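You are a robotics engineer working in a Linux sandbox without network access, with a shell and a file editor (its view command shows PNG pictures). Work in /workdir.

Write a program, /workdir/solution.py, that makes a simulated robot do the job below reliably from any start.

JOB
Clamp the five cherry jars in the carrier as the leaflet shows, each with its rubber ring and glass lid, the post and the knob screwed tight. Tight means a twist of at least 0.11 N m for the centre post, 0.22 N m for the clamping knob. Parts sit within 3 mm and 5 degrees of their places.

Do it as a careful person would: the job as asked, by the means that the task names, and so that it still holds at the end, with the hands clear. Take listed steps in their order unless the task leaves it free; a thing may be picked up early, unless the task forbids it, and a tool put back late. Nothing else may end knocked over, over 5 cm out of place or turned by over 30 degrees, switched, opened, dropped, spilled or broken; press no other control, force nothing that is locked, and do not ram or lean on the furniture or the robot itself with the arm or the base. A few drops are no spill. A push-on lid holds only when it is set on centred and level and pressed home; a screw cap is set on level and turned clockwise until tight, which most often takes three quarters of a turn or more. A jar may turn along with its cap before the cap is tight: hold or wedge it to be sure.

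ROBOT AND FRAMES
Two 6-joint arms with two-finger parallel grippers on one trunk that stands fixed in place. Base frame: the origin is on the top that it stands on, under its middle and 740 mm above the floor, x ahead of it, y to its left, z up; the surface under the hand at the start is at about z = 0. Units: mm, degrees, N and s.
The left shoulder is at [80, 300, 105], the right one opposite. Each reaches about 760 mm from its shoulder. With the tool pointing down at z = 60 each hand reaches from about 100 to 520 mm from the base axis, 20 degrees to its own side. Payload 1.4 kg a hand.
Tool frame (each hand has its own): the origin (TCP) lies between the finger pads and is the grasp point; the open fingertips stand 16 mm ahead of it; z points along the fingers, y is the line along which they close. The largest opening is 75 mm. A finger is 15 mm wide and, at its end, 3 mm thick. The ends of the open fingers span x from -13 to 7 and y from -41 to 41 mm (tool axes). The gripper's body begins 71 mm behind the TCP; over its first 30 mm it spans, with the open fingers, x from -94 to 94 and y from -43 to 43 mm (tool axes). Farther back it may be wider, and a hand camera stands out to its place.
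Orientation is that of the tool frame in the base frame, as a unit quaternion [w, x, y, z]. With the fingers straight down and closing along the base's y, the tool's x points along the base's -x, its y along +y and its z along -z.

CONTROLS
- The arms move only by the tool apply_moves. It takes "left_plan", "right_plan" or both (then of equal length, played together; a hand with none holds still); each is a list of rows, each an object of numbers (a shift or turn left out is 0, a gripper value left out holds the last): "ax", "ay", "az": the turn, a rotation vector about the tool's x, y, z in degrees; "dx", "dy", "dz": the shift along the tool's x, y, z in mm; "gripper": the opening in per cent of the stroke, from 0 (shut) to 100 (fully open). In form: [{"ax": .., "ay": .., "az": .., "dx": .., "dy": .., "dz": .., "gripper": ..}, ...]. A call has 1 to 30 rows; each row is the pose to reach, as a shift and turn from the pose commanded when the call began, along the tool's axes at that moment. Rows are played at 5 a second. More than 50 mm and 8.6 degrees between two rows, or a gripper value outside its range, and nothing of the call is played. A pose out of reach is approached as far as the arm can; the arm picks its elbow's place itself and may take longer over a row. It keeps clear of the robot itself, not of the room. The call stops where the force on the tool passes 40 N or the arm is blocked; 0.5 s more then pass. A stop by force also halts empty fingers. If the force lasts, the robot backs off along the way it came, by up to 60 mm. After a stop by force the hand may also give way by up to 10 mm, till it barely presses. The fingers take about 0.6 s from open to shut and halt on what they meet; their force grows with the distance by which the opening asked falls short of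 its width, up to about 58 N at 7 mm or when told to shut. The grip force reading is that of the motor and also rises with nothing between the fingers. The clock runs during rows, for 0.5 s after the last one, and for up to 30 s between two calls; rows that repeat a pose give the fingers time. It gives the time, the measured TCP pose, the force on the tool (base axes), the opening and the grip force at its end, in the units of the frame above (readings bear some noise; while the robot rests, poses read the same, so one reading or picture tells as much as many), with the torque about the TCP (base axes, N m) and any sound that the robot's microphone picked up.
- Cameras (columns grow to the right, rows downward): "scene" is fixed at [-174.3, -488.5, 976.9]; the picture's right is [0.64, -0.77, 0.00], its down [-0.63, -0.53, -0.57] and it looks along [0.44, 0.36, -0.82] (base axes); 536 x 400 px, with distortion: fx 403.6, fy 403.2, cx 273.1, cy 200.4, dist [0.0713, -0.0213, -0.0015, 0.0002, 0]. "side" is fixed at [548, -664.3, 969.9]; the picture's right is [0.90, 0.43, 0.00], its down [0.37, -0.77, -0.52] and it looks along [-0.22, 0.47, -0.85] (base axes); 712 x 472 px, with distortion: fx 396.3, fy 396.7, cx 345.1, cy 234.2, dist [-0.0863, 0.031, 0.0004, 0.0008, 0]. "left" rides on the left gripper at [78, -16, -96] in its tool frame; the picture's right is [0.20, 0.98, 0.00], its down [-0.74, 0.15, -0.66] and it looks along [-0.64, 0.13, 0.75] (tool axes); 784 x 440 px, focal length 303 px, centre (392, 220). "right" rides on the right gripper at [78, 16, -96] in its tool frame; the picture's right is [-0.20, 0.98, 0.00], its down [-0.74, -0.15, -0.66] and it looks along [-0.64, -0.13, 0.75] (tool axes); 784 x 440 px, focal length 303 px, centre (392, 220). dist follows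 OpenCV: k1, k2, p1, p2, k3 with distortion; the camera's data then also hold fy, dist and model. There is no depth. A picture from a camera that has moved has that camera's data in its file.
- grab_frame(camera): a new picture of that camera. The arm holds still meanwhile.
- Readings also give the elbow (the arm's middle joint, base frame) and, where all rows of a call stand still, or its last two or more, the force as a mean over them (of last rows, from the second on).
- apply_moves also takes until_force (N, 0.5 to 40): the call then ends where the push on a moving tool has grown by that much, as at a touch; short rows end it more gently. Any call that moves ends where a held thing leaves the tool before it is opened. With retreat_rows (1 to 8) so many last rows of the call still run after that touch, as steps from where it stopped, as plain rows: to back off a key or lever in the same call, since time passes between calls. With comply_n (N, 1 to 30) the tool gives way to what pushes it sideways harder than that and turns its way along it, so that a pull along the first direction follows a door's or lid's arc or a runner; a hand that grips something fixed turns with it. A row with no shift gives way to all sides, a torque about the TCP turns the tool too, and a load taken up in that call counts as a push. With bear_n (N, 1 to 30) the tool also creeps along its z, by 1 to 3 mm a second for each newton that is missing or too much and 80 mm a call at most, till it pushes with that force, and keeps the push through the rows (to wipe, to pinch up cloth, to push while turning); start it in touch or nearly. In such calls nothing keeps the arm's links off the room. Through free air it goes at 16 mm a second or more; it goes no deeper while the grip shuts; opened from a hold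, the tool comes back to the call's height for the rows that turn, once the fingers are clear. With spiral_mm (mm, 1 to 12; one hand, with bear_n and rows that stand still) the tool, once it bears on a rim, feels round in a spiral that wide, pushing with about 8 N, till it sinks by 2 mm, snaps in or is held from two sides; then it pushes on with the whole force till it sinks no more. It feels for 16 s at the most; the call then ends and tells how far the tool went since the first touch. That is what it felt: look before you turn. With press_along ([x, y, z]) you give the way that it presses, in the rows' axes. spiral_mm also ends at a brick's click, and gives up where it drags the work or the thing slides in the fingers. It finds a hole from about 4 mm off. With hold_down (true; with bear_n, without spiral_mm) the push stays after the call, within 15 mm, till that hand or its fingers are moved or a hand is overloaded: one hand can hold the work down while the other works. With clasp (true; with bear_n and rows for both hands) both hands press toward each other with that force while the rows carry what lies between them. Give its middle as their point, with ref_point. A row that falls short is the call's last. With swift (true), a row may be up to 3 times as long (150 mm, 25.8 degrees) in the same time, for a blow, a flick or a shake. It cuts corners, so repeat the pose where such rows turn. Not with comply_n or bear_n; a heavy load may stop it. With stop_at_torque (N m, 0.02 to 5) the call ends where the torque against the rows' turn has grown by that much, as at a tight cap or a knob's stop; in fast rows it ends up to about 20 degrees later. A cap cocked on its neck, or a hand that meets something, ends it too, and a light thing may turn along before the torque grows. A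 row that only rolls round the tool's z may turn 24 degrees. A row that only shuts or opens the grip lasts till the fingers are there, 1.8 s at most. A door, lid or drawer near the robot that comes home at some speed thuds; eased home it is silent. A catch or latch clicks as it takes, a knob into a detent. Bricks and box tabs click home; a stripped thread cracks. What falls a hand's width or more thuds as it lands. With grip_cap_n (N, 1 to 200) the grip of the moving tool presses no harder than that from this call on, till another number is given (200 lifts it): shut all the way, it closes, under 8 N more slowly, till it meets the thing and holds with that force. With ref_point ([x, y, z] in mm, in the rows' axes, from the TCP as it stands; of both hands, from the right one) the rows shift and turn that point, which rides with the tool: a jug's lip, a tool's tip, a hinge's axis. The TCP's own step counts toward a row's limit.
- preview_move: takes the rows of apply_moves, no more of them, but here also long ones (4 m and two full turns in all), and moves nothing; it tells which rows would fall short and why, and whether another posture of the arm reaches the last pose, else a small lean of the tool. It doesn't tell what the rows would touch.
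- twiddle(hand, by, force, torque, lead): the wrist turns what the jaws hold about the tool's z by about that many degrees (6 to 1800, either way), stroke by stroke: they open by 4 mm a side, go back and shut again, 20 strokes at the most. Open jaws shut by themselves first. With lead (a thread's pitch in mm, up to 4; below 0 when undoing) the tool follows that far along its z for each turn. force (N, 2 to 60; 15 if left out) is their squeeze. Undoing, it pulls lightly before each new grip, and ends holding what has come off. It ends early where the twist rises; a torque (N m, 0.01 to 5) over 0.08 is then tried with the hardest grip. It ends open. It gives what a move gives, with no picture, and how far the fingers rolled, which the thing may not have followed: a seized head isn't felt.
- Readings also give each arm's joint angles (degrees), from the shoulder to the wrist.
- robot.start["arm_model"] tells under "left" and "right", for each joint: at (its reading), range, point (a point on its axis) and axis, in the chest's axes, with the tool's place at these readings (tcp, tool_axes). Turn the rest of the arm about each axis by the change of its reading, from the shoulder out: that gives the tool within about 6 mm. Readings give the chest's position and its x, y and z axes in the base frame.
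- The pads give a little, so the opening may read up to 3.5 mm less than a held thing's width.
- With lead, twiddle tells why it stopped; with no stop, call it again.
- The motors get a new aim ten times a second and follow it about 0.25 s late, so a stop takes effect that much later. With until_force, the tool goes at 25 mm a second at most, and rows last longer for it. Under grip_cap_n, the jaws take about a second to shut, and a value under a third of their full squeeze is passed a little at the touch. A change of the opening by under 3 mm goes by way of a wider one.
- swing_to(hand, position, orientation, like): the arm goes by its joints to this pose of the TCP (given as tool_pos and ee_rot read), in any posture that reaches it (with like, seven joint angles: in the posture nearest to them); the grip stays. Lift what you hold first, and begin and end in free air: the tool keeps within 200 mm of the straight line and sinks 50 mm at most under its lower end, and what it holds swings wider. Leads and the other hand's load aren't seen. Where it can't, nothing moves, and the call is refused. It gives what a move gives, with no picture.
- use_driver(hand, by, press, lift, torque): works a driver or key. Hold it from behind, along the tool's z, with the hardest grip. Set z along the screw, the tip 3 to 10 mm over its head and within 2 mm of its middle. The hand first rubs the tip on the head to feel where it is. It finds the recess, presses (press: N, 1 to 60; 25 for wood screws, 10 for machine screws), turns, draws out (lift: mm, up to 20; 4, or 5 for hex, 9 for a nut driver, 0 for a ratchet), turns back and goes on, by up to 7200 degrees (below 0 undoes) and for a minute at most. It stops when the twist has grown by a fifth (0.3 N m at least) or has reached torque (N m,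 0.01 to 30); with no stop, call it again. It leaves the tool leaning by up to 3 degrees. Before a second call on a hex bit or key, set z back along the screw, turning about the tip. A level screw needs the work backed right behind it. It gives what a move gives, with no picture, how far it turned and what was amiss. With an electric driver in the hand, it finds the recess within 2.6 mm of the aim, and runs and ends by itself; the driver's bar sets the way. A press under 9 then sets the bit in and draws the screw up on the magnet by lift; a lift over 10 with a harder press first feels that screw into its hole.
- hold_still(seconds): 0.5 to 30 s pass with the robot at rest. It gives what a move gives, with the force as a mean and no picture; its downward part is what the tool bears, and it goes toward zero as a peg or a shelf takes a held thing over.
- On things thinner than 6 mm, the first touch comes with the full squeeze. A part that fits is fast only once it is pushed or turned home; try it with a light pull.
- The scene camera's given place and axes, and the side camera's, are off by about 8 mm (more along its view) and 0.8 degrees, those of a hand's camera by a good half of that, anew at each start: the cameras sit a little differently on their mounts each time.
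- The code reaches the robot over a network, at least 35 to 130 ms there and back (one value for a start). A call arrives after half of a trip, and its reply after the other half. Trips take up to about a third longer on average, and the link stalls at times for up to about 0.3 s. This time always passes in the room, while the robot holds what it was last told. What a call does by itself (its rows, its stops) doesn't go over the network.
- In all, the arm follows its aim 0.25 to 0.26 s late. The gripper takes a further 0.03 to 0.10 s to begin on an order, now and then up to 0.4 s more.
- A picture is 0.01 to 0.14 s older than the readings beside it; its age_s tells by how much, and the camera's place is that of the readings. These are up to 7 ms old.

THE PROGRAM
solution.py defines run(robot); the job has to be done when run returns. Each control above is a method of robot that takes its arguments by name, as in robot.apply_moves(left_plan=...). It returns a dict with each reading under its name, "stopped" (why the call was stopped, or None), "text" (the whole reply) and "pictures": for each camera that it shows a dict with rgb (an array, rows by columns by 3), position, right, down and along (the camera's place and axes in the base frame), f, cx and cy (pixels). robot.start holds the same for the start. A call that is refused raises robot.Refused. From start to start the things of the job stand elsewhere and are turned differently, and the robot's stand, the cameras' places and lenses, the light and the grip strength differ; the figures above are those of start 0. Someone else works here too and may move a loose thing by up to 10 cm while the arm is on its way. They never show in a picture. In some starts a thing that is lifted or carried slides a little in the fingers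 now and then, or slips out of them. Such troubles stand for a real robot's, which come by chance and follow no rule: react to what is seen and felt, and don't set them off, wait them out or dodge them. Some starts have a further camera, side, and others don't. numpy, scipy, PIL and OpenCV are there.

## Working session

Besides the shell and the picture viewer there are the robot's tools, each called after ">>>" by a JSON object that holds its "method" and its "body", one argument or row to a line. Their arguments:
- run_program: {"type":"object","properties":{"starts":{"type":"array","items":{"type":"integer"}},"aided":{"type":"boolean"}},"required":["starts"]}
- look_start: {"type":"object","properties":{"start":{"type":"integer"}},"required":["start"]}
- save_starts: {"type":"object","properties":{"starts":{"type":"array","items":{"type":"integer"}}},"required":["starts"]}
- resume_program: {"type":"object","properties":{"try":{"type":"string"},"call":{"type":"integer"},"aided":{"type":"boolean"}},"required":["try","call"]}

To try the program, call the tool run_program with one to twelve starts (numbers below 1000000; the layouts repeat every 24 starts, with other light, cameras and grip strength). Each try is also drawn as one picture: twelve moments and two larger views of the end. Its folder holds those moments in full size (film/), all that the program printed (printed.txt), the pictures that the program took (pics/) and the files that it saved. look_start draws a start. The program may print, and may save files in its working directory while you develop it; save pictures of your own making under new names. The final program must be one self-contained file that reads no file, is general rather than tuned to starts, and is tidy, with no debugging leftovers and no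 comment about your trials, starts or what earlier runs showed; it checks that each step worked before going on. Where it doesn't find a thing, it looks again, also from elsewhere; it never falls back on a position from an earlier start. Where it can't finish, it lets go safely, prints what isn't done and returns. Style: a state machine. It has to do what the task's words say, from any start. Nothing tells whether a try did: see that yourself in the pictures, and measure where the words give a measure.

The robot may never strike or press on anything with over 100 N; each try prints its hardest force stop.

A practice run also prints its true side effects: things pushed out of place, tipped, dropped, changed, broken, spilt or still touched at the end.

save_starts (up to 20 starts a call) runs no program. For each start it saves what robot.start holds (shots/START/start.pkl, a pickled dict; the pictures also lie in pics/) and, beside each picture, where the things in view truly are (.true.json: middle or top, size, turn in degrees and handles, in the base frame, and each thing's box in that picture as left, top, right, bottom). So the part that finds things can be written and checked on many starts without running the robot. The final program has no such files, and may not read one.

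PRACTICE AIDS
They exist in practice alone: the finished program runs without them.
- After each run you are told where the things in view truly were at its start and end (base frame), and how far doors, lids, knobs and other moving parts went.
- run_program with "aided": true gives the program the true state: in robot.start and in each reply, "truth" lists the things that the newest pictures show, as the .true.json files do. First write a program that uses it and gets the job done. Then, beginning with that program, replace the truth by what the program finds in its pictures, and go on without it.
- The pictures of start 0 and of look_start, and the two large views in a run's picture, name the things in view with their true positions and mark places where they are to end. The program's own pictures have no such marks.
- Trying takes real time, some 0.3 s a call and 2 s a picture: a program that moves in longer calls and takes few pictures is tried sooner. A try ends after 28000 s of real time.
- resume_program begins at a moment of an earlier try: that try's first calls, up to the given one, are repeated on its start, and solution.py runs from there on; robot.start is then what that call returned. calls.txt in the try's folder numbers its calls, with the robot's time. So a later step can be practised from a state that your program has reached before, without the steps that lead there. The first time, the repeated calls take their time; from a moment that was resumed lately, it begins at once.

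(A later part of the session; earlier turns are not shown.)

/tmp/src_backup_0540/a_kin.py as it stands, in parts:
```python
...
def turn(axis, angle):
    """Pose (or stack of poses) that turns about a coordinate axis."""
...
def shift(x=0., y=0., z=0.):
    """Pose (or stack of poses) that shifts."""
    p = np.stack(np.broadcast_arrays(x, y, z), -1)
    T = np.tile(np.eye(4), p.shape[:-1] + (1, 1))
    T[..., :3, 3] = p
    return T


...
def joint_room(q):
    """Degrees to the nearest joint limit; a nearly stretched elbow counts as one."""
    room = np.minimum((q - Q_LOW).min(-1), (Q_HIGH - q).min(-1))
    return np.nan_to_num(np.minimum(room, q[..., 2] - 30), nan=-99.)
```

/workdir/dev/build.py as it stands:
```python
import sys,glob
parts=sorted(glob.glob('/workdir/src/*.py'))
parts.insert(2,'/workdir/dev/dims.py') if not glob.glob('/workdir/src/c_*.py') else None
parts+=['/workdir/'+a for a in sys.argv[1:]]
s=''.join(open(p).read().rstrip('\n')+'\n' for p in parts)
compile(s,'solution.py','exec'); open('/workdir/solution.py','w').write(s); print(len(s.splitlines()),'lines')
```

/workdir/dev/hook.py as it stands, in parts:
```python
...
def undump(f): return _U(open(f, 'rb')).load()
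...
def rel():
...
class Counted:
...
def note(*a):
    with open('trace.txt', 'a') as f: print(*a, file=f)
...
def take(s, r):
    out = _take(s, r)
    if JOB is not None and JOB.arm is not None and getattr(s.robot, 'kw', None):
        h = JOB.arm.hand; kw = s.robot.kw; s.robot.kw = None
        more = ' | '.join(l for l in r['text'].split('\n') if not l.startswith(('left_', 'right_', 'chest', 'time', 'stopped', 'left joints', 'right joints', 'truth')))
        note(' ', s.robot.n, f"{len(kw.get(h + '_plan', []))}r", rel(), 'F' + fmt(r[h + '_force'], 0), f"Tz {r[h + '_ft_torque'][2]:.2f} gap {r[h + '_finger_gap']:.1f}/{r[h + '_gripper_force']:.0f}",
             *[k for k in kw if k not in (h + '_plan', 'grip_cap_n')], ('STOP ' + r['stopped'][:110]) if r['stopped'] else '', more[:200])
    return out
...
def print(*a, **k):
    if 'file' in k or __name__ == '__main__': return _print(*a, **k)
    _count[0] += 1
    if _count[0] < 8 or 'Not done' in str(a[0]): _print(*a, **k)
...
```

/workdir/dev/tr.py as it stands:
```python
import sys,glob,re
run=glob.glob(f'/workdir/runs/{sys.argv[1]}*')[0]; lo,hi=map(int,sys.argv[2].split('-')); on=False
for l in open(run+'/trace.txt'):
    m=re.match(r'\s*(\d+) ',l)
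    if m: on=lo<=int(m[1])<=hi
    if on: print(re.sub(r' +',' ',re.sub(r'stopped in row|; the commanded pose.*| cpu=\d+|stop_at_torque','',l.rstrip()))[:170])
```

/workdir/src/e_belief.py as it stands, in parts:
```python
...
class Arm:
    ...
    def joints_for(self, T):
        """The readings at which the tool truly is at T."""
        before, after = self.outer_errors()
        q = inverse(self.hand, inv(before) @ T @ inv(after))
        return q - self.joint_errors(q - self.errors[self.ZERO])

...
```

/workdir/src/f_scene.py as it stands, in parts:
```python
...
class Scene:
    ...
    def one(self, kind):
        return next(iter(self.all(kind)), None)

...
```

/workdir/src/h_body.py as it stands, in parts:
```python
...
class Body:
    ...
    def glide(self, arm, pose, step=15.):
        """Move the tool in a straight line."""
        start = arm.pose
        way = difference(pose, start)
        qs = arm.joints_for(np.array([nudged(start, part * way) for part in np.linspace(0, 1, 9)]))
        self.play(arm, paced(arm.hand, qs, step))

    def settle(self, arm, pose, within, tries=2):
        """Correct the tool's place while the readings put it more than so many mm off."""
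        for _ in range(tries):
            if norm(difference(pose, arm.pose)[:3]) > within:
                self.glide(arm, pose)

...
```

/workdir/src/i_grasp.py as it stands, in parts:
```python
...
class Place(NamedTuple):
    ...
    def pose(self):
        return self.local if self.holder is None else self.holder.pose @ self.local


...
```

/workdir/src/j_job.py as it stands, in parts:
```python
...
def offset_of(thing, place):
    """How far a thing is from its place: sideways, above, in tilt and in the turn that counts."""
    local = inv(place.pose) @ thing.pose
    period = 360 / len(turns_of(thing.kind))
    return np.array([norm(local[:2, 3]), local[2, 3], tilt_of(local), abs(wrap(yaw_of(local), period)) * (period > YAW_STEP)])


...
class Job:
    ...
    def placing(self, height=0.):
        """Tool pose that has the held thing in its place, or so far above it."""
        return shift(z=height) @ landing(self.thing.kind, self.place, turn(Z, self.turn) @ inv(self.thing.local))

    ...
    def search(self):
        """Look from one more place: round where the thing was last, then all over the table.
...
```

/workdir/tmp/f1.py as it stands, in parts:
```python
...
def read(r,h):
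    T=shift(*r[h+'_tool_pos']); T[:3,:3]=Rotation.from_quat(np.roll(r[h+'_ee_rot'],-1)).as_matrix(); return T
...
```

View /workdir/runs/027_start113/film.png

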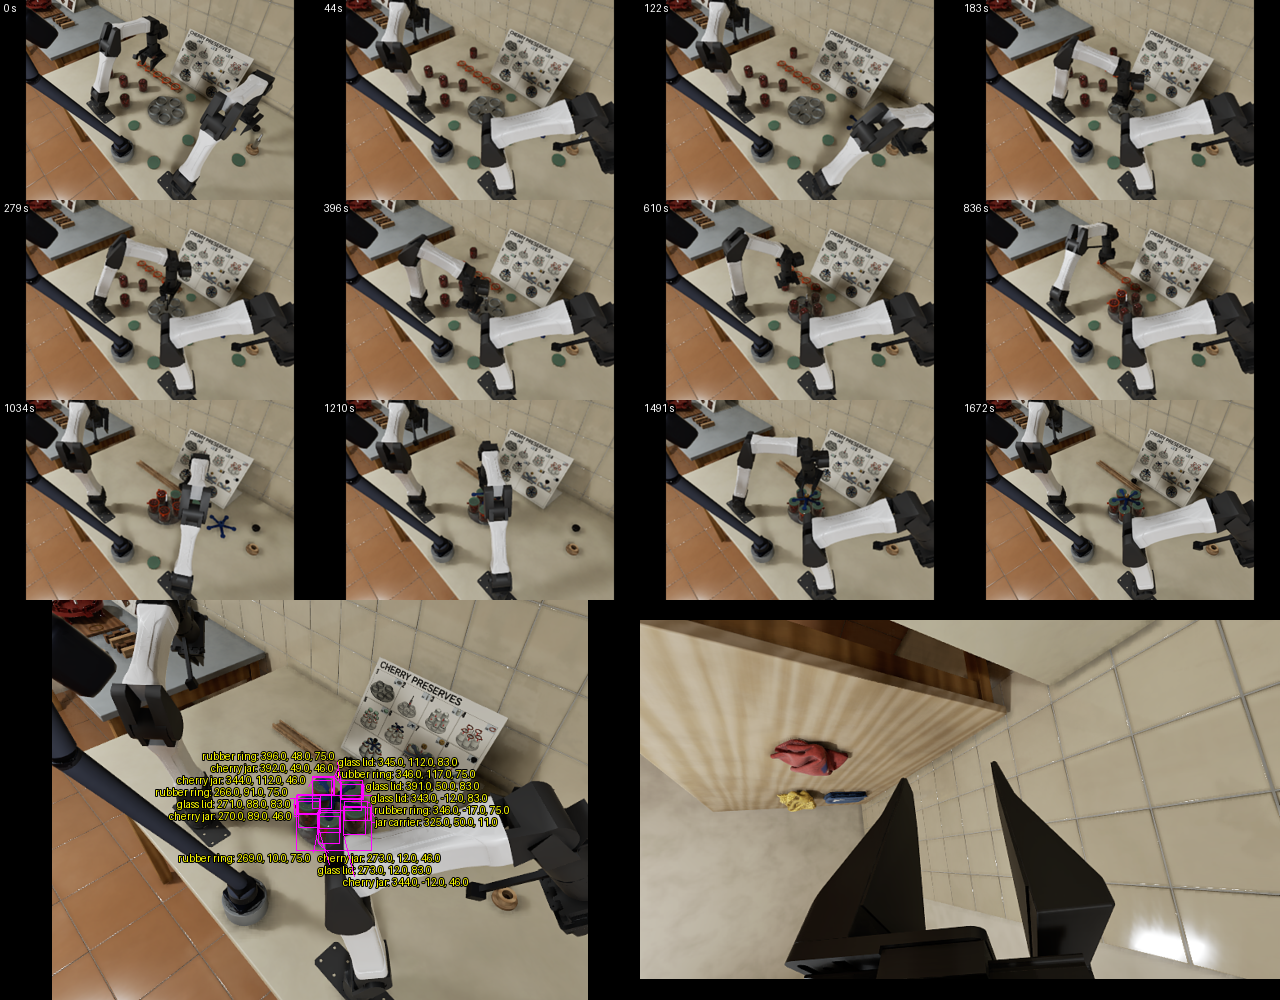

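```bash
cd /workdir; python dev/tr.py 027_start113 700-775 | cut -c1-190; grep -n "STRADDLE\|does not get" runs/027_start113/trace.txt | head -8
```

```text
 700 LOOK seen rel[-0.9 -0.1 0.4] tilt 0.0 yaw -0 LLLSLLw
OFFSET True [0.9 0.4 0.0 0.0]
700 CHOOSE t=1281
700 APPROACH knob right at [566 -350 -0] pitch 16 -> [326 48 122] t=1281
 701 17r hand[-10.8 67.6 99.5 0.3 -5.9 -16.7] F[-4 -0 -2] Tz -0.02 gap 59.8/0
 702 LOOK seen hand[-11.2 67.5 99.3 0.4 -6.0 -16.8] sk
 703 5r hand[0.6 -1.9 45.3 -0.4 -0.1 0.1] F[-5 2 -1] Tz -0.02 gap 59.8/0
 704 LOOK seen hand[-0.5 -2.2 44.8 -0.4 -0.1 0.1] k
704 GRASP knob t=1288
 705 7r hand[-0.0 0.2 10.8 -0.2 0.5 0.3] F[-1 -0 -1] Tz 0.00 gap 59.8/0
 706 LOOK seen hand[-0.9 -0.6 10.6 -0.2 0.5 0.3] k
 707 4r hand[-0.6 2.0 -1.3 0.2 0.2 0.1] F[2 -0 0] Tz 0.04 gap 59.8/0
 708 LOOK seen hand[-1.0 2.0 -1.6 0.2 0.3 0.1] k
 709 3r hand[1.6 -0.5 1.3 0.1 -0.3 0.0] F[0 -0 1] Tz 0.00 gap 59.8/0
 710 3r hand[-2.0 -0.0 -1.1 0.1 0.1 0.0] F[5 -1 -0] Tz -0.01 gap 59.8/0
 711 2r hand[-1.3 0.0 0.6 0.1 0.1 0.0] F[2 1 -0] Tz 0.01 gap 36.0/35
 712 5r rel[244.0 -396.5 -101.1] tilt 0.5 yaw 0 F[-3 1 -2] Tz 0.02 gap 36.0/34
 713 LOOK seen rel[244.9 -396.9 -100.3] tilt 1.0 yaw -0 k inhand[-2.1 -0.2 0.4 0.5 -0.5 -0.0]
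713 CARRY knob t=1298
 714 18r rel[90.3 -53.6 8.7] tilt 3.3 yaw 40 F[-0 -1 -1] Tz 0.02 gap 36.0/35
 715 LOOK seen rel[90.0 -53.4 8.5] tilt 3.4 yaw 40 LSRLWk inhand[-2.1 -0.2 0.4 0.5 -0.4 -0.0]
 716 7r rel[0.9 1.4 31.8] tilt 0.1 yaw 51 F[1 2 0] Tz 0.03 gap 36.0/35
 717 LOOK seen rel[1.9 0.6 31.7] tilt 0.1 yaw 50 LLSRLLWkP inhand[-2.1 -0.3 0.4 0.5 -0.5 -0.0]
 718 5r rel[-2.4 -0.9 17.1] tilt 0.6 yaw 50 F[2 1 0] Tz 0.04 gap 36.0/35
 719 LOOK seen rel[-2.0 -1.1 17.0] tilt 0.5 yaw 50 LLSRLLWk inhand[-2.1 -0.3 0.4 0.5 -0.5 -0.0]
719 SEAT knob t=1308
 720 4r rel[-0.2 -0.1 11.3] tilt 0.4 yaw 50 F[2 4 1] Tz 0.01 gap 36.0/35
 721 4r rel[-0.1 -0.1 8.4] tilt 0.5 yaw 50 F[2 2 5] Tz -0.01 gap 36.0/35
 722 LOOK seen rel[-1.2 0.8 9.2] tilt 0.5 yaw 50 LLSRLRLWk inhand[-2.1 -0.3 0.4 0.5 -0.5 -0.0]
 723 4r rel[-1.5 2.2 14.6] tilt 0.6 yaw 51 F[-3 -4 -4] Tz -0.01 gap 36.0/35
 724 LOOK seen rel[-0.6 1.8 14.6] tilt 0.6 yaw 50 LLSRLLWk inhand[-2.1 -0.3 0.5 0.5 -0.5 -0.0]
 725 3r rel[-0.6 -0.0 11.9] tilt 0.1 yaw 50 F[0 2 1] Tz -0.03 gap 36.0/35
 726 4r rel[-0.5 -0.4 8.3] tilt 0.1 yaw 50 F[1 2 9] Tz 0.02 gap 36.0/34
 727 LOOK seen rel[-1.1 -0.1 9.1] tilt 0.2 yaw 50 LLSRLRLWk inhand[-2.1 -0.3 0.5 0.5 -0.5 -0.0]
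727 RELEASE knob t=1316
 728 2r rel[-1.2 -0.4 6.1] tilt 0.1 yaw 50 F[0 0 -0] Tz -0.01 gap 45.1/0
 729 6r rel[0.0 0.0 6.1] tilt 0.0 yaw 0 F[-2 -3 -2] Tz 0.00 gap 45.1/0
729 CHECK knob t=1320
 730 LOOK seen STRAYED-knob rel[-2.1 0.3 7.9] tilt 3.6 yaw -0 LLSRLLWk
OFFSET True [2.1 7.9 3.6 0.0]
730 CHOOSE t=1320
730 STRADDLE knob t=1320
 731 20r hand[-47.9 -553.1 157.2] yaw -45 z 130.3 carrier[325.9 47.5 -0.2] F[0 -2 3] Tz 0.05 gap 45.1/0
 732 18r hand[-0.0 0.3 18.2] yaw 29 z 130.3 carrier[325.9 47.5 -0.2] F[-0 0 0] Tz -0.01 gap 59.8/0
 733 LOOK seen hand[0.4 0.6 18.1] yaw 29 z 130.6 carrier[325.9 47.5 -0.2] LLSRLLWK
 734 4r hand[-0.5 0.4 4.7] yaw 29 z 130.6 carrier[325.9 47.5 -0.2] F[-0 -0 0] Tz 0.00 gap 59.8/0
 735 LOOK seen hand[-0.3 0.5 4.4] yaw 29 z 131.0 carrier[325.9 47.5 -0.2] LLSRLRLWK
735 TIGHTEN knob left pitch 16 29..-122 t=1331
 736 3r hand[0.6 0.7 -0.5] yaw 29 z 131.0 carrier[325.9 47.5 -0.2] F[2 -2 2] Tz 0.02 gap 59.8/0
 737 2r hand[1.3 0.3 0.3] yaw 29 z 131.0 carrier[325.9 47.5 -0.2] F[0 0 -1] Tz 0.00 gap 36.0/35
 738 24r hand[1.1 4.2 -0.2] yaw -122 z 131.0 carrier[325.9 47.5 -0.2] F[1 -2 5] Tz 0.03 gap 36.0/35 
 739 2r hand[0.6 3.1 -1.4] yaw -122 z 131.0 carrier[325.9 47.5 -0.2] F[-0 0 -0] Tz -0.01 gap 45.1/0
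 740 LOOK UNSEEN hand[0.8 3.3 -1.4] yaw -122 z 131.0 carrier[325.8 47.4 -0.1] LLLSRLRLW
 741 24r hand[0.9 -2.2 -0.3] yaw 28 z 131.0 carrier[325.8 47.4 -0.1] F[-1 -0 0] Tz 0.00 gap 45.1/0
 742 3r hand[-0.3 -0.7 -1.8] yaw 29 z 131.0 carrier[325.8 47.4 -0.1] F[2 -1 1] Tz -0.01 gap 45.1/0
 743 2r hand[0.7 -0.2 -0.4] yaw 29 z 131.0 carrier[325.8 47.4 -0.1] F[-0 0 1] Tz 0.00 gap 0.3/0
TROUBLE the fingers missed the knob
743 RECOVER knob t=1351
 744 2r rel[-2.2 -0.2 8.6] tilt 4.0 yaw 28 F[0 -2 1] Tz 0.02 gap 10.5/0
 745 11r rel[-2.2 -0.2 8.6] tilt 4.0 yaw 28 F[1 -0 -0] Tz -0.02 gap 10.5/0
 746 LOOK UNSEEN rel[-2.2 -0.2 8.6] tilt 4.0 yaw 28 LLSRLLWP
746 CHOOSE t=1355
746 STRADDLE knob t=1355
 747 9r hand[0.8 2.2 18.7] yaw 29 z 131.0 carrier[325.5 47.4 -0.1] F[2 -2 1] Tz -0.04 gap 59.8/0
 748 LOOK UNSEEN hand[-0.3 1.2 18.8] yaw 29 z 131.0 carrier[325.8 47.7 -0.1] LLSRLLWP
 749 4r hand[0.7 0.8 4.5] yaw 29 z 131.0 carrier[325.8 47.7 -0.1] F[1 -2 2] Tz 0.01 gap 59.8/0
 750 LOOK UNSEEN hand[0.4 0.5 4.5] yaw 29 z 131.1 carrier[325.9 47.7 -0.1] LLSRLRLWP
750 TIGHTEN knob left pitch 16 29..-122 t=1360
 751 3r hand[0.0 0.2 0.8] yaw 29 z 131.1 carrier[325.9 47.7 -0.1] F[0 -1 2] Tz -0.01 gap 59.8/0
 752 2r hand[-0.8 -0.6 0.6] yaw 29 z 131.1 carrier[325.9 47.7 -0.1] F[0 -1 1] Tz -0.01 gap 0.0/16
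TROUBLE the fingers missed the knob
752 RECOVER knob t=1365
 753 2r rel[-2.2 -0.2 8.7] tilt 4.0 yaw 28 F[-1 -1 -0] Tz -0.01 gap 10.1/0
 754 11r rel[-2.2 -0.2 8.7] tilt 4.0 yaw 28 F[2 -2 2] Tz -0.02 gap 10.1/0
 755 LOOK UNSEEN rel[-2.2 -0.2 8.7] tilt 4.0 yaw 28 LLSRLLW
755 CHOOSE t=1369
755 STRADDLE knob t=1369
 756 9r hand[0.5 0.3 19.5] yaw 29 z 131.1 carrier[325.7 47.6 -0.1] F[1 -1 1] Tz -0.02 gap 59.5/0
 757 LOOK UNSEEN hand[-0.4 -0.5 19.8] yaw 29 z 131.1 carrier[325.8 47.8 -0.1] LLSRLLWP
 758 4r hand[0.6 -0.6 5.9] yaw 29 z 131.1 carrier[325.8 47.8 -0.1] F[-2 2 -0] Tz 0.02 gap 59.5/0
 759 LOOK UNSEEN hand[0.3 -0.8 6.2] yaw 29 z 131.1 carrier[325.9 47.8 -0.1] LLSRLRLWP
759 TIGHTEN knob left pitch 16 29..-122 t=1374
 760 3r hand[-0.6 0.6 -2.3] yaw 29 z 131.1 carrier[325.9 47.8 -0.1] F[2 -2 0] Tz -0.02 gap 59.5/0
 761 3r hand[0.6 -0.6 0.0] yaw 29 z 131.1 carrier[325.9 47.8 -0.1] F[-1 1 -1] Tz -0.01 gap 59.5/0
 762 2r hand[0.4 -1.3 0.7] yaw 29 z 131.1 carrier[325.9 47.8 -0.1] F[1 -0 0] Tz 0.01 gap 0.0/23
TROUBLE the fingers missed the knob
762 RECOVER knob t=1380
 763 2r rel[-2.3 -0.2 8.7] tilt 4.0 yaw 28 F[-0 1 0] Tz 0.02 gap 10.1/0
 764 11r rel[-2.3 -0.2 8.7] tilt 4.0 yaw 28 F[0 0 -0] Tz 0.01 gap 10.1/0
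 765 LOOK UNSEEN rel[-2.3 -0.2 8.7] tilt 4.0 yaw 28 LLSRLLW
765 CHOOSE t=1384
765 STRADDLE knob t=1384
 766 9r hand[1.1 1.1 19.1] yaw 29 z 131.1 carrier[325.8 47.7 -0.1] F[-1 1 -1] Tz 0.00 gap 59.8/0
 767 LOOK UNSEEN hand[0.2 0.3 19.6] yaw 29 z 131.1 carrier[325.9 47.9 -0.1] LLSRLLWP
 768 4r hand[0.0 0.6 5.1] yaw 29 z 131.1 carrier[325.9 47.9 -0.1] F[2 -2 1] Tz 0.06 gap 59.8/0
 769 LOOK UNSEEN hand[-0.2 0.2 4.9] yaw 29 z 131.1 carrier[325.9 47.9 -0.0] LLSRLRLWP
769 TIGHTEN knob left pitch 16 29..-122 t=1389
 770 3r hand[-0.7 0.3 0.2] yaw 29 z 131.1 carrier[325.9 47.9 -0.0] F[2 -2 1] Tz 0.03 gap 59.8/0
 771 2r hand[-0.7 -0.7 -0.1] yaw 28 z 131.1 carrier[325.9 47.9 -0.0] F[-1 -1 1] Tz 0.00 gap 0.0/12
TROUBLE the fingers missed the knob
771 RECOVER knob t=1394
 772 2r rel[-2.3 -0.2 8.7] tilt 4.0 yaw 28 F[0 -1 0] Tz -0.02 gap 10.1/0
 773 11r rel[-2.3 -0.2 8.7] tilt 4.0 yaw 28 F[-2 2 -0] Tz -0.02 gap 10.1/0
 774 LOOK UNSEEN rel[-2.3 -0.2 8.7] tilt 4.0 yaw 28 LLSRLLWP
774 CHOOSE t=1398
774 STRADDLE knob t=1398
 775 9r hand[0.4 1.0 19.9] yaw 29 z 131.1 carrier[325.8 47.8 -0.1] F[-0 1 -0] Tz -0.05 gap 59.8/0
41:72 STRADDLE post  t=154 cpu=32
373:TROUBLE the hand does not get to the ring
387:TROUBLE the hand does not get to the ring
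401:TROUBLE the hand does not get to the ring
415:TROUBLE the hand does not get to the ring
571:486 STRADDLE jar  t=946 cpu=208
883:730 STRADDLE knob  t=1320 cpu=281
904:746 STRADDLE knob  t=1355 cpu=283
```

```bash
cd /workdir; cat dev/show.py; timeout 200 python dev/show.py 027_start113 722-760r 1 "(200,60,600,400)"
```

```text
exec(open('dev/load.py').read())
def replay(f,scale=1,box=(0,0,784,440),do=True,raw=False):
    sc,h,s,tag=undump(f)[:4]; s=unpack(s); arm=sc.arms[h]; pic=sc.picture_of(arm,s)
    if do: sc.follow(arm,pic)
    x0,y0,x1,y1=box; im=cv2.resize(s,None,fx=scale,fy=scale,interpolation=cv2.INTER_CUBIC)
    view=inv(arm.pose@arm.mount)
    for t in sc.things*(not raw):
        T=view@t.pose
        if T[2,3]<-50 or norm(T[:3,3])>500: continue
        o=Outline(pic,t.kind,T,[(u.kind,view@u.pose) for u in sc.things if u is not t and norm(u.at-t.at)<150])
        if len(o.points): draw(im,o,scale,(0,255,255) if t.seen else (255,0,255))
    return lab(im[int(y0*scale):int(y1*scale),int(x0*scale):int(x1*scale)],f'{f[-8:-4]} {tag}')
if __name__=='__main__':
    run=glob.glob(f'runs/{sys.argv[1]}*')[0]; fs=sorted(glob.glob(run+'/look*.pkl'))
    a=sys.argv[2]; raw='r' in a; a=a.strip('r')
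    if '-' in a: lo,hi=map(int,a.split('-')); fs=[f for f in fs if lo<=int(f[-8:-4])<=hi]
    elif a!='all': fs=[f for f in fs if int(f[-8:-4]) in map(int,a.split(','))]
    scale=float(sys.argv[3]) if len(sys.argv)>3 else 1; box=eval(sys.argv[4]) if len(sys.argv)>4 else (150,0,650,400)
    sheet([replay(f,scale,box,raw=raw) for f in fs],max(int(1620/((box[2]-box[0])*scale)),1),'tmp/a.png'); print([f[-8:-4] for f in fs])
['0722', '0724', '0727', '0730', '0733', '0735', '0740', '0746', '0748', '0750', '0755', '0757', '0759']
```

```bash
cd /workdir; timeout 200 python dev/show.py 027_start113 722,724,727,730,733,735,740,746r 1.3 "(250,120,560,400)"
```

```text
['0722', '0724', '0727', '0730', '0733', '0735', '0740', '0746']
```

View /workdir/tmp/a.png

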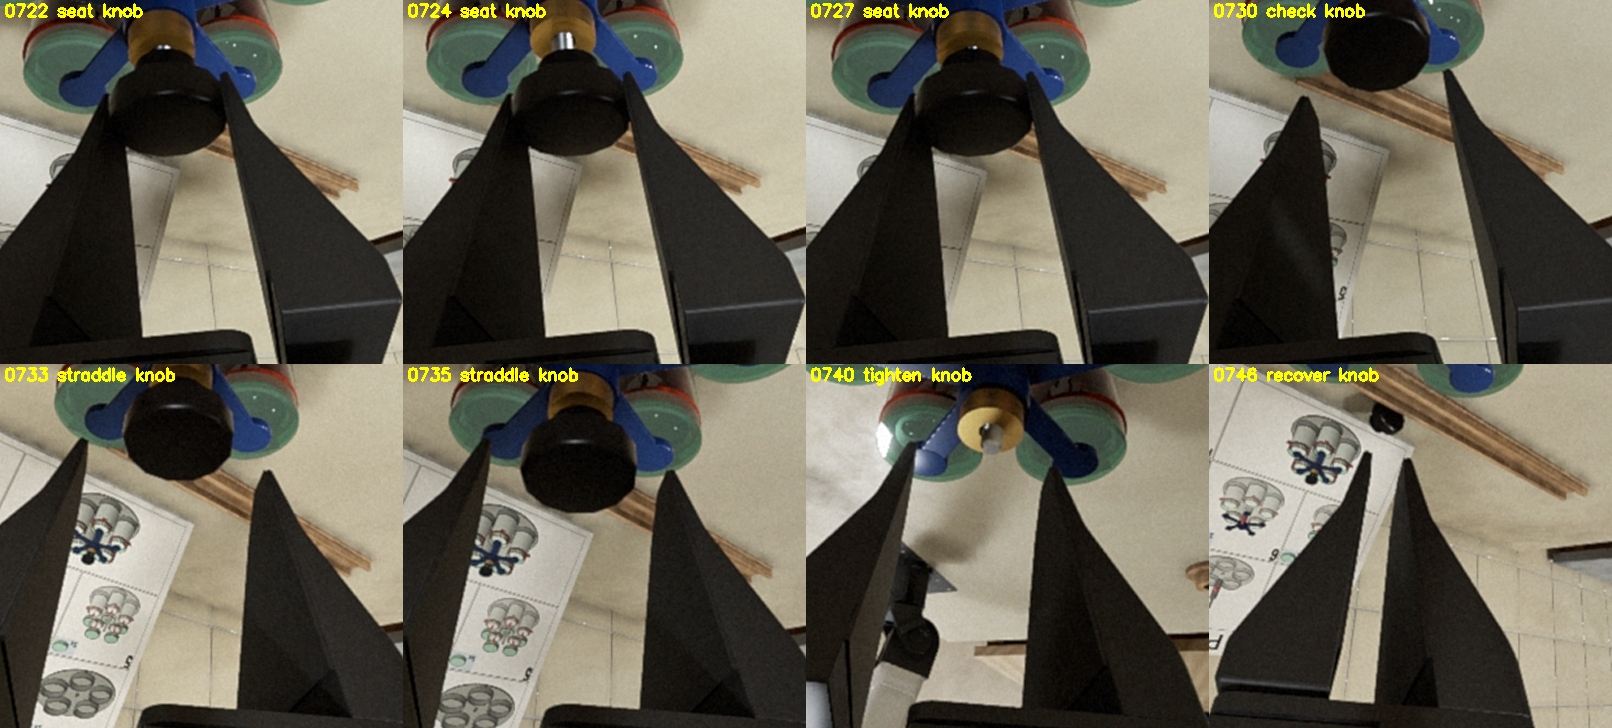

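```bash
cd /workdir; cat > tmp/t1.py <<'EOF'
import glob,re,sys
kind=sys.argv[1]
for f in sorted(glob.glob('runs/02[3-9]_*/trace.txt')+glob.glob('runs/03*/trace.txt')):
    L=open(f).read().split('\n')
    for i,l in enumerate(L):
        if re.match(r'\d+ RELEASE '+kind,l):
            lo=next(j for j in range(i,0,-1) if 'SEAT' in L[j] or 'HOOK' in L[j])
            pecks=sum('LOOK' in x for x in L[lo:i])//2+1
            look=L[i-1]; mv=L[i-2]
            g=lambda x:re.search(r'rel(\[.*?\]) tilt (\S+)',x).groups()
            F=lambda x:re.search(r'F\[\S+ \S+ (\S+)\]',x).group(1)
            prevF=[F(x) for x in L[lo:i] if ' F[' in x][-2:]
            off=next((x for x in L[i:i+12] if x.startswith('OFFSET')),'')
            zs=[]
            for x in L[i+5:]:
                if re.match(r'\d+ (APPROACH|FINISH|RECOVER)',x): break
                m=re.search(r'LOOK (\w+).* z (\S+)',x)
                if m: zs.append(m.group(2)+('' if m.group(1)=='seen' else '?'))
            print(f[5:-10].replace('_start',':'),'p%d'%pecks,*g(look),'F',*prevF,'| rel',g(L[i+1])[0],'|',off[7:32],'|',' '.join(zs[:9]),len(zs))
EOF
python tmp/t1.py knob
```

```text
024:28 p3 [1.0 0.9 8.0] 0.6 F -1 8 | rel [0.4 0.1 7.0] | True [0.0 8.5 0.0 0.0]  | 131.0 131.0 130.8 130.4 130.1 129.7 129.3 129.0 128.6 24
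025:59 p1 [0.4 0.3 8.6] 0.5 F 1 6 | rel [1.0 0.6 5.6] | True [0.0 8.4 0.1 0.0]  | 130.8 130.9 130.8 130.5 129.9 129.4 128.9 128.6 128.0 19
025:60 p1 [-0.5 -1.6 7.7] 0.4 F -2 9 | rel [-0.5 -1.4 8.2] | True [0.9 8.0 2.6 0.0]  | 130.8 130.8 130.5 130.1 129.6 129.0 128.4 127.8 127.2 15
025:65 p1 [0.5 0.4 8.3] 0.6 F -2 7 | rel [0.2 0.3 6.7] | True [0.0 8.3 0.0 0.0]  | 130.8 130.8 130.8 130.4 129.9 129.4 128.9 128.4 128.0 19
025:67 p1 [0.3 -0.0 8.4] 0.4 F 1 10 | rel [-0.3 -1.1 7.0] | True [0.0 7.9 0.1 0.0]  | 130.5 130.6 130.2 129.6 129.1 128.3 127.8 127.1 126.5 15
025:69 p1 [0.6 -0.6 8.1] 0.2 F 1 1 | rel [0.7 -0.5 7.6] | True [0.0 8.6 0.1 0.0]  | 131.1 131.2 130.8 130.4 130.0 129.4 128.8 128.3 127.8 18
025:70 p1 [0.1 -0.1 8.7] 0.2 F 0 8 | rel [0.4 -0.2 9.3] | True [0.0 8.4 0.0 0.0]  | 130.7 130.6 130.1 129.5 128.9 128.2 127.5 127.0 126.4 15
026:75 p1 [0.7 0.3 7.9] 0.4 F 1 10 | rel [-0.2 0.1 6.6] | True [0.1 8.1 0.1 0.0]  | 130.7 130.8 130.4 129.7 129.0 128.4 127.7 127.0 126.4 15
026:78 p1 [-0.1 -1.1 1.4] 0.7 F 8 4 | rel [0.7 -0.9 1.7] |  |  0
026:78 p1 [0.7 0.4 6.8] 0.5 F -0 8 | rel [-0.0 0.9 5.6] | False [0.0 5.6 0.0 0.0]  |  0
026:79 p1 [-0.3 0.1 7.8] 0.4 F 0 2 | rel [0.4 0.1 6.5] | False [0.0 6.5 0.0 0.0]  |  0
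026:87 p1 [-0.4 0.9 4.5] 0.4 F 1 1 | rel [-0.2 1.1 4.8] | True [0.4 1.5 2.1 0.0]  | 121.3 121.3 120.3 120.7 120.8 120.9 120.9? 120.9? 119.7 12
027:101 p1 [0.5 0.1 8.3] 0.4 F 1 7 | rel [0.8 -0.1 8.7] | True [0.3 7.8 1.7 0.0]  | 130.9 131.0 130.7 130.3 129.7 129.2 128.7 128.2 127.7 19
027:107 p1 [0.5 0.6 8.3] 0.7 F 0 7 | rel [0.3 -0.5 6.5] | True [0.0 8.4 0.1 0.0]  | 130.8 130.8 130.9 130.5 130.0 129.5 129.0 128.5 128.0 19
027:108 p1 [0.0 -0.1 8.4] 0.4 F 1 8 | rel [0.1 0.2 8.7] | True [0.0 8.4 0.0 0.0]  | 130.8 130.8 130.3 129.7 129.2 128.5 127.8 127.1 126.4 15
027:110 p1 [0.6 -0.8 8.1] 0.5 F 2 11 | rel [0.3 -1.3 6.6] | True [0.1 8.6 0.1 0.0]  | 130.9 131.0 130.6 130.2 129.7 129.2 128.8 128.3 127.8 21
027:113 p2 [-1.1 -0.1 9.1] 0.2 F 1 9 | rel [-1.2 -0.4 6.1] | True [2.1 7.9 3.6 0.0]  | 130.6 131.0 131.0? 3
027:114 p1 [-0.2 -0.7 8.5] 0.3 F -0 12 | rel [0.5 0.0 6.2] | True [0.6 7.5 2.0 0.0]  | 131.7 131.8 130.9 130.1 129.5 128.8 127.9 127.3 126.5 15
027:115 p1 [-0.1 0.4 8.8] 0.1 F -0 9 | rel [-0.1 -0.1 6.9] | True [0.0 8.0 0.1 0.0]  | 130.4 130.5 130.5 130.0 129.6 128.9 128.3 127.4 127.4? 15
027:116 p1 [-0.3 -0.7 7.9] 0.4 F 0 8 | rel [-0.3 -1.0 8.2] | True [0.0 8.5 0.1 0.0]  | 130.7 130.6 130.4 129.9 129.2 128.5 127.9 127.2 126.5 15
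027:117 p1 [-0.1 -0.0 9.1] 0.3 F 0 5 | rel [0.0 0.3 8.1] | True [0.0 8.6 0.1 0.0]  | 131.0 131.1 130.8 130.3 129.7 129.2 128.6 128.1 127.5 18
027:118 p1 [0.5 0.2 8.7] 0.5 F 0 7 | rel [0.9 -0.1 8.9] | True [0.0 8.5 0.0 0.0]  | 130.8 130.7 130.4 129.8 129.3 128.6 127.9 127.2 126.5 15
027:119 p1 [-0.3 0.3 8.8] 1.2 F -2 6 | rel [-1.4 -0.5 6.1] | True [0.0 7.0 0.1 0.0]  | 130.3 130.6 130.4 130.0 129.5 128.9 128.3 127.8 127.1 17
027:96 p1 [0.0 0.2 8.5] 0.5 F 1 7 | rel [0.1 0.0 7.8] | True [0.0 8.2 0.0 0.0]  | 130.7 130.8 130.1 129.5 128.7 128.1 127.4 126.8 126.1 15
```

```bash
cd /workdir; cat dev/x2.py; python tmp/t1.py post | cut -c1-150; ls runs/027_start113/ck07[0-3]*; grep -n "RELEASE knob" runs/027_start1{07,19,17}/trace.txt; grep -E "^ *(719|72[0-9])" runs/027_start113/calls.txt | cut -c1-200
```

```text
def run(robot): launch(robot, ck='020_start28/ck0671_choose.pkl')
025:50 p1 [0.2 -0.0 6.1] 0.1 F -1 5 | rel [-0.1 1.2 5.5] | True [0.0 5.7 0.2 0.0]  | 11.8 11.8 11.2 10.5 9.9 9.4 8.8 8.3 8.3 11
025:53 p1 [-0.0 0.3 5.3] 0.2 F -2 3 | rel [0.2 -0.1 5.4] | True [0.0 5.4 0.1 0.0]  | 11.6 11.6 11.0 10.3 9.7 9.4 8.6 8.1 7.4 11
025:59 p4 [-0.5 0.2 6.0] 0.3 F -3 3 | rel [-0.0 0.6 6.0] | True [0.0 5.6 0.1 0.0]  | 11.4 11.4 11.6 10.7 10.6 10.0 9.4 9.0 8.0 11
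025:60 p1 [-0.3 0.3 6.5] 0.2 F -2 6 | rel [-0.4 0.2 6.8] | True [0.0 5.3 0.2 0.0]  | 11.7 11.7 11.3 10.6 10.4 9.5 8.9 8.3 7.7 11
025:63 p5 [-0.0 -0.1 6.0] 0.2 F -2 6 | rel [0.7 0.0 6.3] | True [0.0 5.7 0.2 0.0]  | 12.0 11.9 11.8 11.0 10.6 9.9 9.7 9.6 9.0 12
025:64 p1 [0.7 0.6 5.5] 0.3 F -2 3 | rel [1.3 0.1 5.2] | True [0.0 5.2 0.1 0.0]  | 11.5 11.5 11.2 10.6 10.0 9.5 8.8 8.4 7.7 12
025:65 p1 [-0.4 0.2 5.2] 0.1 F -2 0 | rel [0.1 0.0 5.3] | True [0.0 5.4 0.1 0.0]  | 11.5 11.5 11.2 10.8 10.3 10.4 9.8 9.2 8.7 12
025:67 p1 [-0.6 -0.4 4.4] 0.4 F -1 -2 | rel [0.8 0.6 6.9] | True [0.0 6.6 0.1 0.0]  | 12.4 12.0 11.6 10.9 10.0 9.5 8.7 8.3 7.8 12
025:68 p4 [-0.2 -0.0 6.1] 0.2 F -3 0 | rel [1.6 -0.2 5.8] | True [0.0 5.9 0.1 0.0]  | 12.4 12.4 11.8 11.4 11.1 10.5 9.9 9.3 8.6 12
025:69 p1 [-0.0 -0.1 6.2] 0.2 F -2 1 | rel [0.4 0.9 7.1] | True [0.0 5.2 0.2 0.0]  | 11.4 11.5 10.9 10.4 10.4 9.7 9.4 9.6 9.3 12
025:70 p1 [-0.7 0.0 5.4] 0.4 F -3 -3 | rel [-0.6 0.6 5.3] | True [0.0 5.3 0.1 0.0]  | 11.9 11.7 11.3 10.8 10.2 9.5 9.4 8.5 8.1 12
026:73 p3 [0.1 0.1 5.7] 0.4 F -1 3 | rel [0.1 0.3 5.9] | True [0.0 5.8 0.2 0.0]  | 12.2 12.1 11.9 10.7 10.4 9.5 9.4 8.3 7.7 12
026:74 p1 [0.1 -0.0 5.9] 0.2 F -3 5 | rel [-0.2 0.6 5.5] | True [0.0 5.9 0.1 0.0]  | 11.8 11.8 11.1 10.6 9.9 9.2 8.7 8.0 7.5 11
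026:75 p6 [1.0 1.6 6.8] 0.4 F -3 -1 | rel [2.1 1.5 6.6] | True [0.0 6.4 0.1 0.0]  | 12.7 12.7 12.2 12.2 11.7 10.8 10.3 10.8 10.3 12
026:76 p1 [-0.1 -0.4 6.6] 0.2 F -1 5 | rel [-0.1 1.0 5.3] | True [0.0 5.3 0.2 0.0]  | 11.5 11.5 11.3 10.7 10.0 10.7 10.3 9.8 8.9 12
026:78 p1 [-0.4 -0.1 6.1] 0.0 F -1 5 | rel [-0.8 -0.1 5.7] | True [0.0 6.5 0.1 0.0]  | 12.8 12.9 11.8 10.9 10.5 10.0 9.3 8.9 8.0 12
026:81 p2 [1.3 -0.6 6.2] 0.3 F -3 0 | rel [4.2 -4.0 9.4] | True [0.0 7.5 0.2 0.0]  |  0
026:82 p1 [-0.2 -0.1 6.0] 0.2 F -2 3 | rel [1.2 -1.4 6.6] | True [0.0 6.2 0.2 0.0]  | 11.2 11.5 11.0 10.6 10.0 9.4 8.7 8.2 7.6 12
026:85 p1 [0.2 -0.5 -1.1] 0.2 F -1 3 | rel [-0.9 -2.6 -1.2] |  |  0
026:85 p1 [-0.1 0.4 6.6] 0.1 F -1 4 | rel [-0.4 1.8 5.7] | True [0.0 5.5 0.2 0.0]  | 11.3 11.3 11.0 10.4 9.9 9.3 8.8 8.2 7.6 12
026:87 p1 [0.1 0.3 6.1] 0.2 F -2 2 | rel [1.3 1.1 5.8] | True [0.0 5.6 0.1 0.0]  | 11.9 12.0 11.6 11.2 10.9 10.5 10.1 10.1 9.5 12
026:88 p1 [-0.0 0.0 6.6] 0.5 F -1 1 | rel [0.0 -0.2 6.3] | True [0.0 5.4 0.2 0.0]  | 11.7 11.8 11.4 10.6 10.7 9.3 8.5 8.1 7.5 12
027:101 p2 [-0.0 -0.6 5.9] 0.3 F -1 0 | rel [0.0 -0.9 5.6] | True [0.0 5.7 0.1 0.0]  | 11.6 11.6 11.4 11.2 11.3 11.0 10.6 10.0 10.1 11
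027:107 p1 [-0.2 0.9 4.9] 0.2 F -3 3 | rel [-0.6 1.1 4.8] | True [0.0 5.2 0.0 0.0]  | 11.4 11.5 11.2 10.8 10.4 9.8 9.3 8.3 7.6 12
027:108 p1 [-0.7 0.0 6.7] 0.2 F -1 6 | rel [-0.8 -0.1 7.0] | True [0.0 5.6 0.1 0.0]  | 11.9 11.8 11.0 10.6 10.0 9.6 8.8 8.2 7.6 11
027:110 p1 [1.2 0.0 6.4] 0.3 F -1 2 | rel [3.3 0.5 7.1] | True [0.0 5.6 0.1 0.0]  | 11.9 11.9 11.2 10.4 9.5 9.2 8.4 7.6 7.0 11
027:113 p1 [-0.8 0.3 5.0] 0.1 F -3 -3 | rel [-0.7 0.4 5.8] | True [0.0 5.6 0.1 0.0]  | 11.7 11.8 11.1 10.6 9.8 9.4 8.6 8.1 7.4 12
027:114 p1 [0.1 0.4 5.3] 0.2 F -2 -3 | rel [0.7 -1.7 5.7] | True [0.0 5.7 0.1 0.0]  | 12.0 11.9 11.3 10.6 11.2 11.0 10.4 9.8 9.3 11
027:115 p3 [-0.0 -0.1 7.1] 0.1 F -2 4 | rel [-0.3 -0.5 6.8] | True [0.0 6.6 0.1 0.0]  | 12.1 11.9 11.4 10.9 10.0 9.4 9.0 8.6 8.4 12
027:116 p1 [1.2 -0.1 5.4] 0.3 F -0 1 | rel [1.5 -0.2 5.8] | True [0.0 5.3 0.1 0.0]  | 11.7 11.6 11.0 10.6 10.4 10.0 9.0 8.5 8.0 12
027:117 p1 [0.1 0.1 5.8] 0.1 F -1 -2 | rel [0.2 0.7 5.5] | True [0.0 5.2 0.2 0.0]  | 11.5 11.6 11.3 10.6 10.5 9.8 9.3 8.9 8.4 12
027:118 p1 [-1.1 1.3 4.1] 0.2 F -0 -0 | rel [-0.5 0.9 3.7] | True [0.1 5.1 0.1 0.0]  | 11.3 11.5 11.2 10.8 10.4 9.8 8.8 8.1 7.9 12
027:119 p1 [-0.3 0.1 5.8] 0.1 F -3 0 | rel [0.8 -0.4 4.6] | True [0.0 5.5 0.1 0.0]  | 11.9 11.9 11.4 10.8 10.5 10.8 10.6 10.1 9.4 12
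027:96 p1 [-0.3 0.1 5.5] 0.1 F -2 -0 | rel [0.6 0.6 5.6] | True [0.0 5.5 0.1 0.0]  | 11.7 11.8 11.4 11.1 10.9 10.0 9.0 8.5 7.6 12
runs/027_start113/ck0700_approach.pkl
runs/027_start113/ck0700_choose.pkl
runs/027_start113/ck0704_grasp.pkl
runs/027_start113/ck0713_carry.pkl
runs/027_start113/ck0719_seat.pkl
runs/027_start113/ck0727_release.pkl
runs/027_start113/ck0729_check.pkl
runs/027_start113/ck0730_choose.pkl
runs/027_start113/ck0730_straddle.pkl
runs/027_start113/ck0735_tighten.pkl
runs/027_start107/trace.txt:735:623 RELEASE knob  t=1149 cpu=251
runs/027_start119/trace.txt:844:704 RELEASE knob  t=1297 cpu=293
runs/027_start117/trace.txt:817:687 RELEASE knob  t=1202 cpu=261
719 1307.8 s grab_frame
720 1309.6 s apply_moves
721 1311.0 s apply_moves
722 1311.1 s grab_frame
723 1313.0 s apply_moves
724 1313.1 s grab_frame
725 1314.7 s apply_moves
726 1316.1 s apply_moves
727 1316.2 s grab_frame
728 1317.9 s apply_moves
729 1319.7 s apply_moves
```

```bash
cd /workdir; cat > dev/x2.py <<'EOF'
def run(robot):
    global JOB
    ck = '027_start113/ck0727_release.pkl' if robot.start['time'] > 1300 else '027_start107/ck0623_release.pkl'
    job, n, name = undump('/workdir/runs/' + ck); job.body.robot = Counted(robot, n); job.body.take(robot.start)
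    JOB = job; job.statename = 'seat'; body, arm, thing = job.body, job.arm, job.thing
    t0 = job.turn
    room = [round(float(joint_room(arm.joints_for(shift(*job.place.pose[:3, 3]) @ turn(Z, -a) @ shift(*-job.place.pose[:3, 3]) @ arm.pose))), 1) for a in range(0, 100, 10)]
    note('ROOM', room)
    for a in (0, 10, 25, 45, 70):
        note('ANGLE', a)
        body.glide(arm, job.placing(5.5), 4)
        job.turn = t0 - a
        body.glide(arm, job.placing(5.5), 15)
        job.look(thing, job.scene.one('carrier'))
        body.glide(arm, shift(z=5) @ arm.pose, 4)
        job.look(thing, job.scene.one('carrier'))
EOF
python dev/build.py dev/hook.py dev/x2.py
```

```text
2495 lines
```

>>> {"method": "resume_program", "body": {
  "try": "027_start113",
  "call": 727,
  "aided": true
}}

```text
start 113: the program ran to its end; ended at 1346 s after 25 calls; force stops 0; side effects: pj knob is still touched; picture: runs/028_start113/film.png
truly, at the start (base frame, mm): jar carrier middle [325.0, 50.0, 11.0], turned -90.0 degrees; cherry jar middle [187.0, 238.0, 38.0], turned 96.0 degrees; rubber ring middle [480.0, 460.0, 18.0], turned -179.0 degrees; glass lid middle [269.0, -161.0, 7.0], turned -89.0 degrees; cherry jar middle [258.0, 512.0, 38.0], turned -149.0 degrees; rubber ring middle [481.0, 380.0, 18.0], turned -179.0 degrees; glass lid middle [129.0, 88.0, 7.0], turned 175.0 degrees; cherry jar middle [607.0, 477.0, 38.0], turned -156.0 degrees; rubber ring middle [482.0, 300.0, 18.0], turned -179.0 degrees; glass lid middle [69.0, -134.0, 7.0], turned 83.0 degrees; cherry jar middle [338.0, 266.0, 38.0], turned -6.0 degrees; rubber ring middle [483.0, 220.0, 18.0], turned -179.0 degrees; glass lid middle [497.0, 21.0, 7.0], turned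 -143.0 degrees; cherry jar middle [274.0, 373.0, 38.0], turned 54.0 degrees; rubber ring middle [484.0, 140.0, 18.0], turned -179.0 degrees; glass lid middle [358.0, -382.0, 7.0], turned 36.0 degrees
truly, at the end (base frame, mm): jar carrier middle [325.0, 50.0, 11.0], turned -90.0 degrees; cherry jar middle [273.0, 12.0, 46.0], turned -55.0 degrees; rubber ring middle [269.0, 10.0, 75.0], turned -144.0 degrees; glass lid middle [271.0, 88.0, 83.0], turned 149.0 degrees; cherry jar middle [270.0, 89.0, 46.0], turned -98.0 degrees; rubber ring middle [266.0, 91.0, 75.0], turned 144.0 degrees; glass lid middle [391.0, 50.0, 83.0], turned -99.0 degrees; cherry jar middle [344.0, 112.0, 46.0], turned -41.0 degrees; rubber ring middle [346.0, 117.0, 75.0], turned 72.0 degrees; glass lid middle [273.0, 12.0, 83.0], turned -10.0 degrees; cherry jar middle [392.0, 49.0, 46.0], turned 152.0 degrees; rubber ring middle [346.0, -17.0, 75.0], turned -72.0 degrees; glass lid middle [345.0, 112.0, 83.0], turned -150.0 degrees; cherry jar middle [344.0, -12.0, 46.0], turned -62.0 degrees; rubber ring middle [396.0, 48.0, 75.0], turned 0.0 degrees; glass lid middle [343.0, -12.0, 83.0], turned 137.0 degrees
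```

```bash
cd /workdir; cat $(ls -td runs/*/ | head -1)trace.txt | cut -c1-170
```

```text
ROOM [12.3, 12.0, 11.0, 9.4, 7.1, 4.3, 0.9, -3.0, -7.3, -12.0]
ANGLE 0
  728 3r rel[-0.2 -0.7 8.4] tilt 0.2 yaw 50 F[0 1 12] Tz 0.00 gap 36.0/35  
  729 3r rel[-0.1 -0.4 7.8] tilt 0.5 yaw 50 F[0 -0 16] Tz 0.00 gap 36.0/35  
  730 LOOK seen rel[-0.8 0.1 9.0] tilt 0.6 yaw 50 LLSRLRLWk inhand[-2.1 -0.3 0.5 0.5 -0.5 -0.0]
  731 4r rel[0.7 0.6 8.4] tilt 0.2 yaw 51 F[0 1 7] Tz -0.03 gap 36.0/35  
  732 LOOK seen rel[0.8 0.6 7.7] tilt 0.2 yaw 50 LLSRLLWk inhand[-2.2 -0.3 0.4 0.5 -0.5 -0.0]
ANGLE 10
  733 3r rel[-0.1 1.4 7.1] tilt 0.1 yaw 50 F[-2 -5 6] Tz 0.01 gap 36.0/35  
  734 6r rel[0.1 1.0 6.1] tilt 0.5 yaw 41 F[1 1 13] Tz 0.07 gap 36.0/35  
  735 LOOK seen rel[1.1 0.6 7.4] tilt 0.6 yaw 41 LLSLLWk inhand[-2.2 -0.3 0.4 0.5 -0.5 -0.0]
  736 4r rel[1.6 0.4 8.4] tilt 0.3 yaw 41 F[-1 -1 4] Tz 0.08 gap 36.0/35  
  737 LOOK seen rel[1.0 0.5 7.8] tilt 0.3 yaw 41 LLSLLWk inhand[-2.2 -0.3 0.4 0.6 -0.5 -0.0]
ANGLE 25
  738 4r rel[0.7 0.5 7.3] tilt 0.2 yaw 41 F[2 2 10] Tz 0.07 gap 36.0/35  
  739 8r rel[0.3 0.1 6.4] tilt 0.3 yaw 25 F[1 1 12] Tz 0.03 gap 36.0/35  
  740 LOOK seen rel[1.0 0.2 7.5] tilt 0.4 yaw 25 LLLSRLLWkP inhand[-2.2 -0.3 0.4 0.6 -0.5 -0.0]
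  741 4r rel[0.8 0.5 8.1] tilt 0.2 yaw 25 F[-2 -4 -2] Tz 0.02 gap 36.0/35  
  742 LOOK seen rel[0.7 0.2 7.7] tilt 0.2 yaw 25 LLLSRLLWkP inhand[-2.2 -0.3 0.3 0.6 -0.5 -0.0]
ANGLE 45
  743 3r rel[0.2 0.2 7.4] tilt 0.1 yaw 25 F[3 2 9] Tz 0.05 gap 36.0/35  
  744 10r rel[0.6 -0.7 6.3] tilt 0.5 yaw 6 F[-1 -1 6] Tz 0.06 gap 36.0/35  
  745 LOOK seen rel[1.0 -0.2 7.4] tilt 0.6 yaw 6 LLLSRJLWkP inhand[-2.2 -0.3 0.3 0.6 -0.5 -0.0]
  746 4r rel[0.9 0.0 8.3] tilt 0.2 yaw 6 F[-2 -4 -4] Tz 0.04 gap 36.0/35  
  747 LOOK seen rel[0.8 -0.0 7.7] tilt 0.2 yaw 6 LLLSRJLWkP inhand[-2.2 -0.3 0.3 0.6 -0.5 -0.0]
ANGLE 70
  748 3r rel[0.4 -0.2 7.4] tilt 0.1 yaw 5 F[3 3 8] Tz 0.08 gap 36.0/35  
  749 12r rel[1.1 -1.2 6.1] tilt 1.3 yaw -17 F[2 4 11] Tz 0.08 gap 36.0/35  right hand out of reach, approached as far as the arm can: row 12 (row 12: joint 4 at its end 
  750 LOOK seen rel[1.0 -0.8 7.7] tilt 0.4 yaw -17 LLSRLLWkP inhand[-2.6 0.0 -0.1 1.9 0.1 -0.4]
  751 4r rel[0.8 -1.1 8.1] tilt 0.4 yaw -18 F[3 4 9] Tz 0.09 gap 36.0/36  
  752 LOOK seen rel[0.8 -0.9 7.9] tilt 0.5 yaw -17 LLSRLRLWkP inhand[-2.6 0.1 -0.1 2.2 0.1 -0.5]
```

```bash
cd /workdir; cat > dev/x2.py <<'EOF'
def run(robot):
    global JOB
    job, n, name = undump('/workdir/runs/027_start113/ck0727_release.pkl'); job.body.robot = Counted(robot, n); job.body.take(robot.start)
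    JOB = job; job.statename = 'seat'; body, arm, thing = job.body, job.arm, job.thing
    t0 = job.turn
    for a in (0, 10, 20, 35, 55):
        note('ANGLE', a)
        job.turn = t0
        if a:
            body.glide(arm, job.placing(11.5), 8); body.settle(arm, job.placing(11.5), .9, 1)
            body.glide(arm, job.placing(5.5), 4)
        job.turn = t0 - a
        here = offset_of(thing, job.place)[1]
        body.glide(arm, job.placing(here - 1), 15)
        job.look(thing, job.scene.one('carrier'))
        for k in range(2):
            body.glide(arm, shift(z=max(arm.bears / 2, 0) + 5 - 2 * k) @ arm.pose, 4)
            job.look(thing, job.scene.one('carrier'))
        if offset_of(thing, job.place)[1] < 10:
            note('FAST'); body.glide(arm, shift(z=arm.bears / 2) @ arm.pose, 4); break
EOF
python dev/build.py dev/hook.py dev/x2.py
```

```text
2499 lines
```

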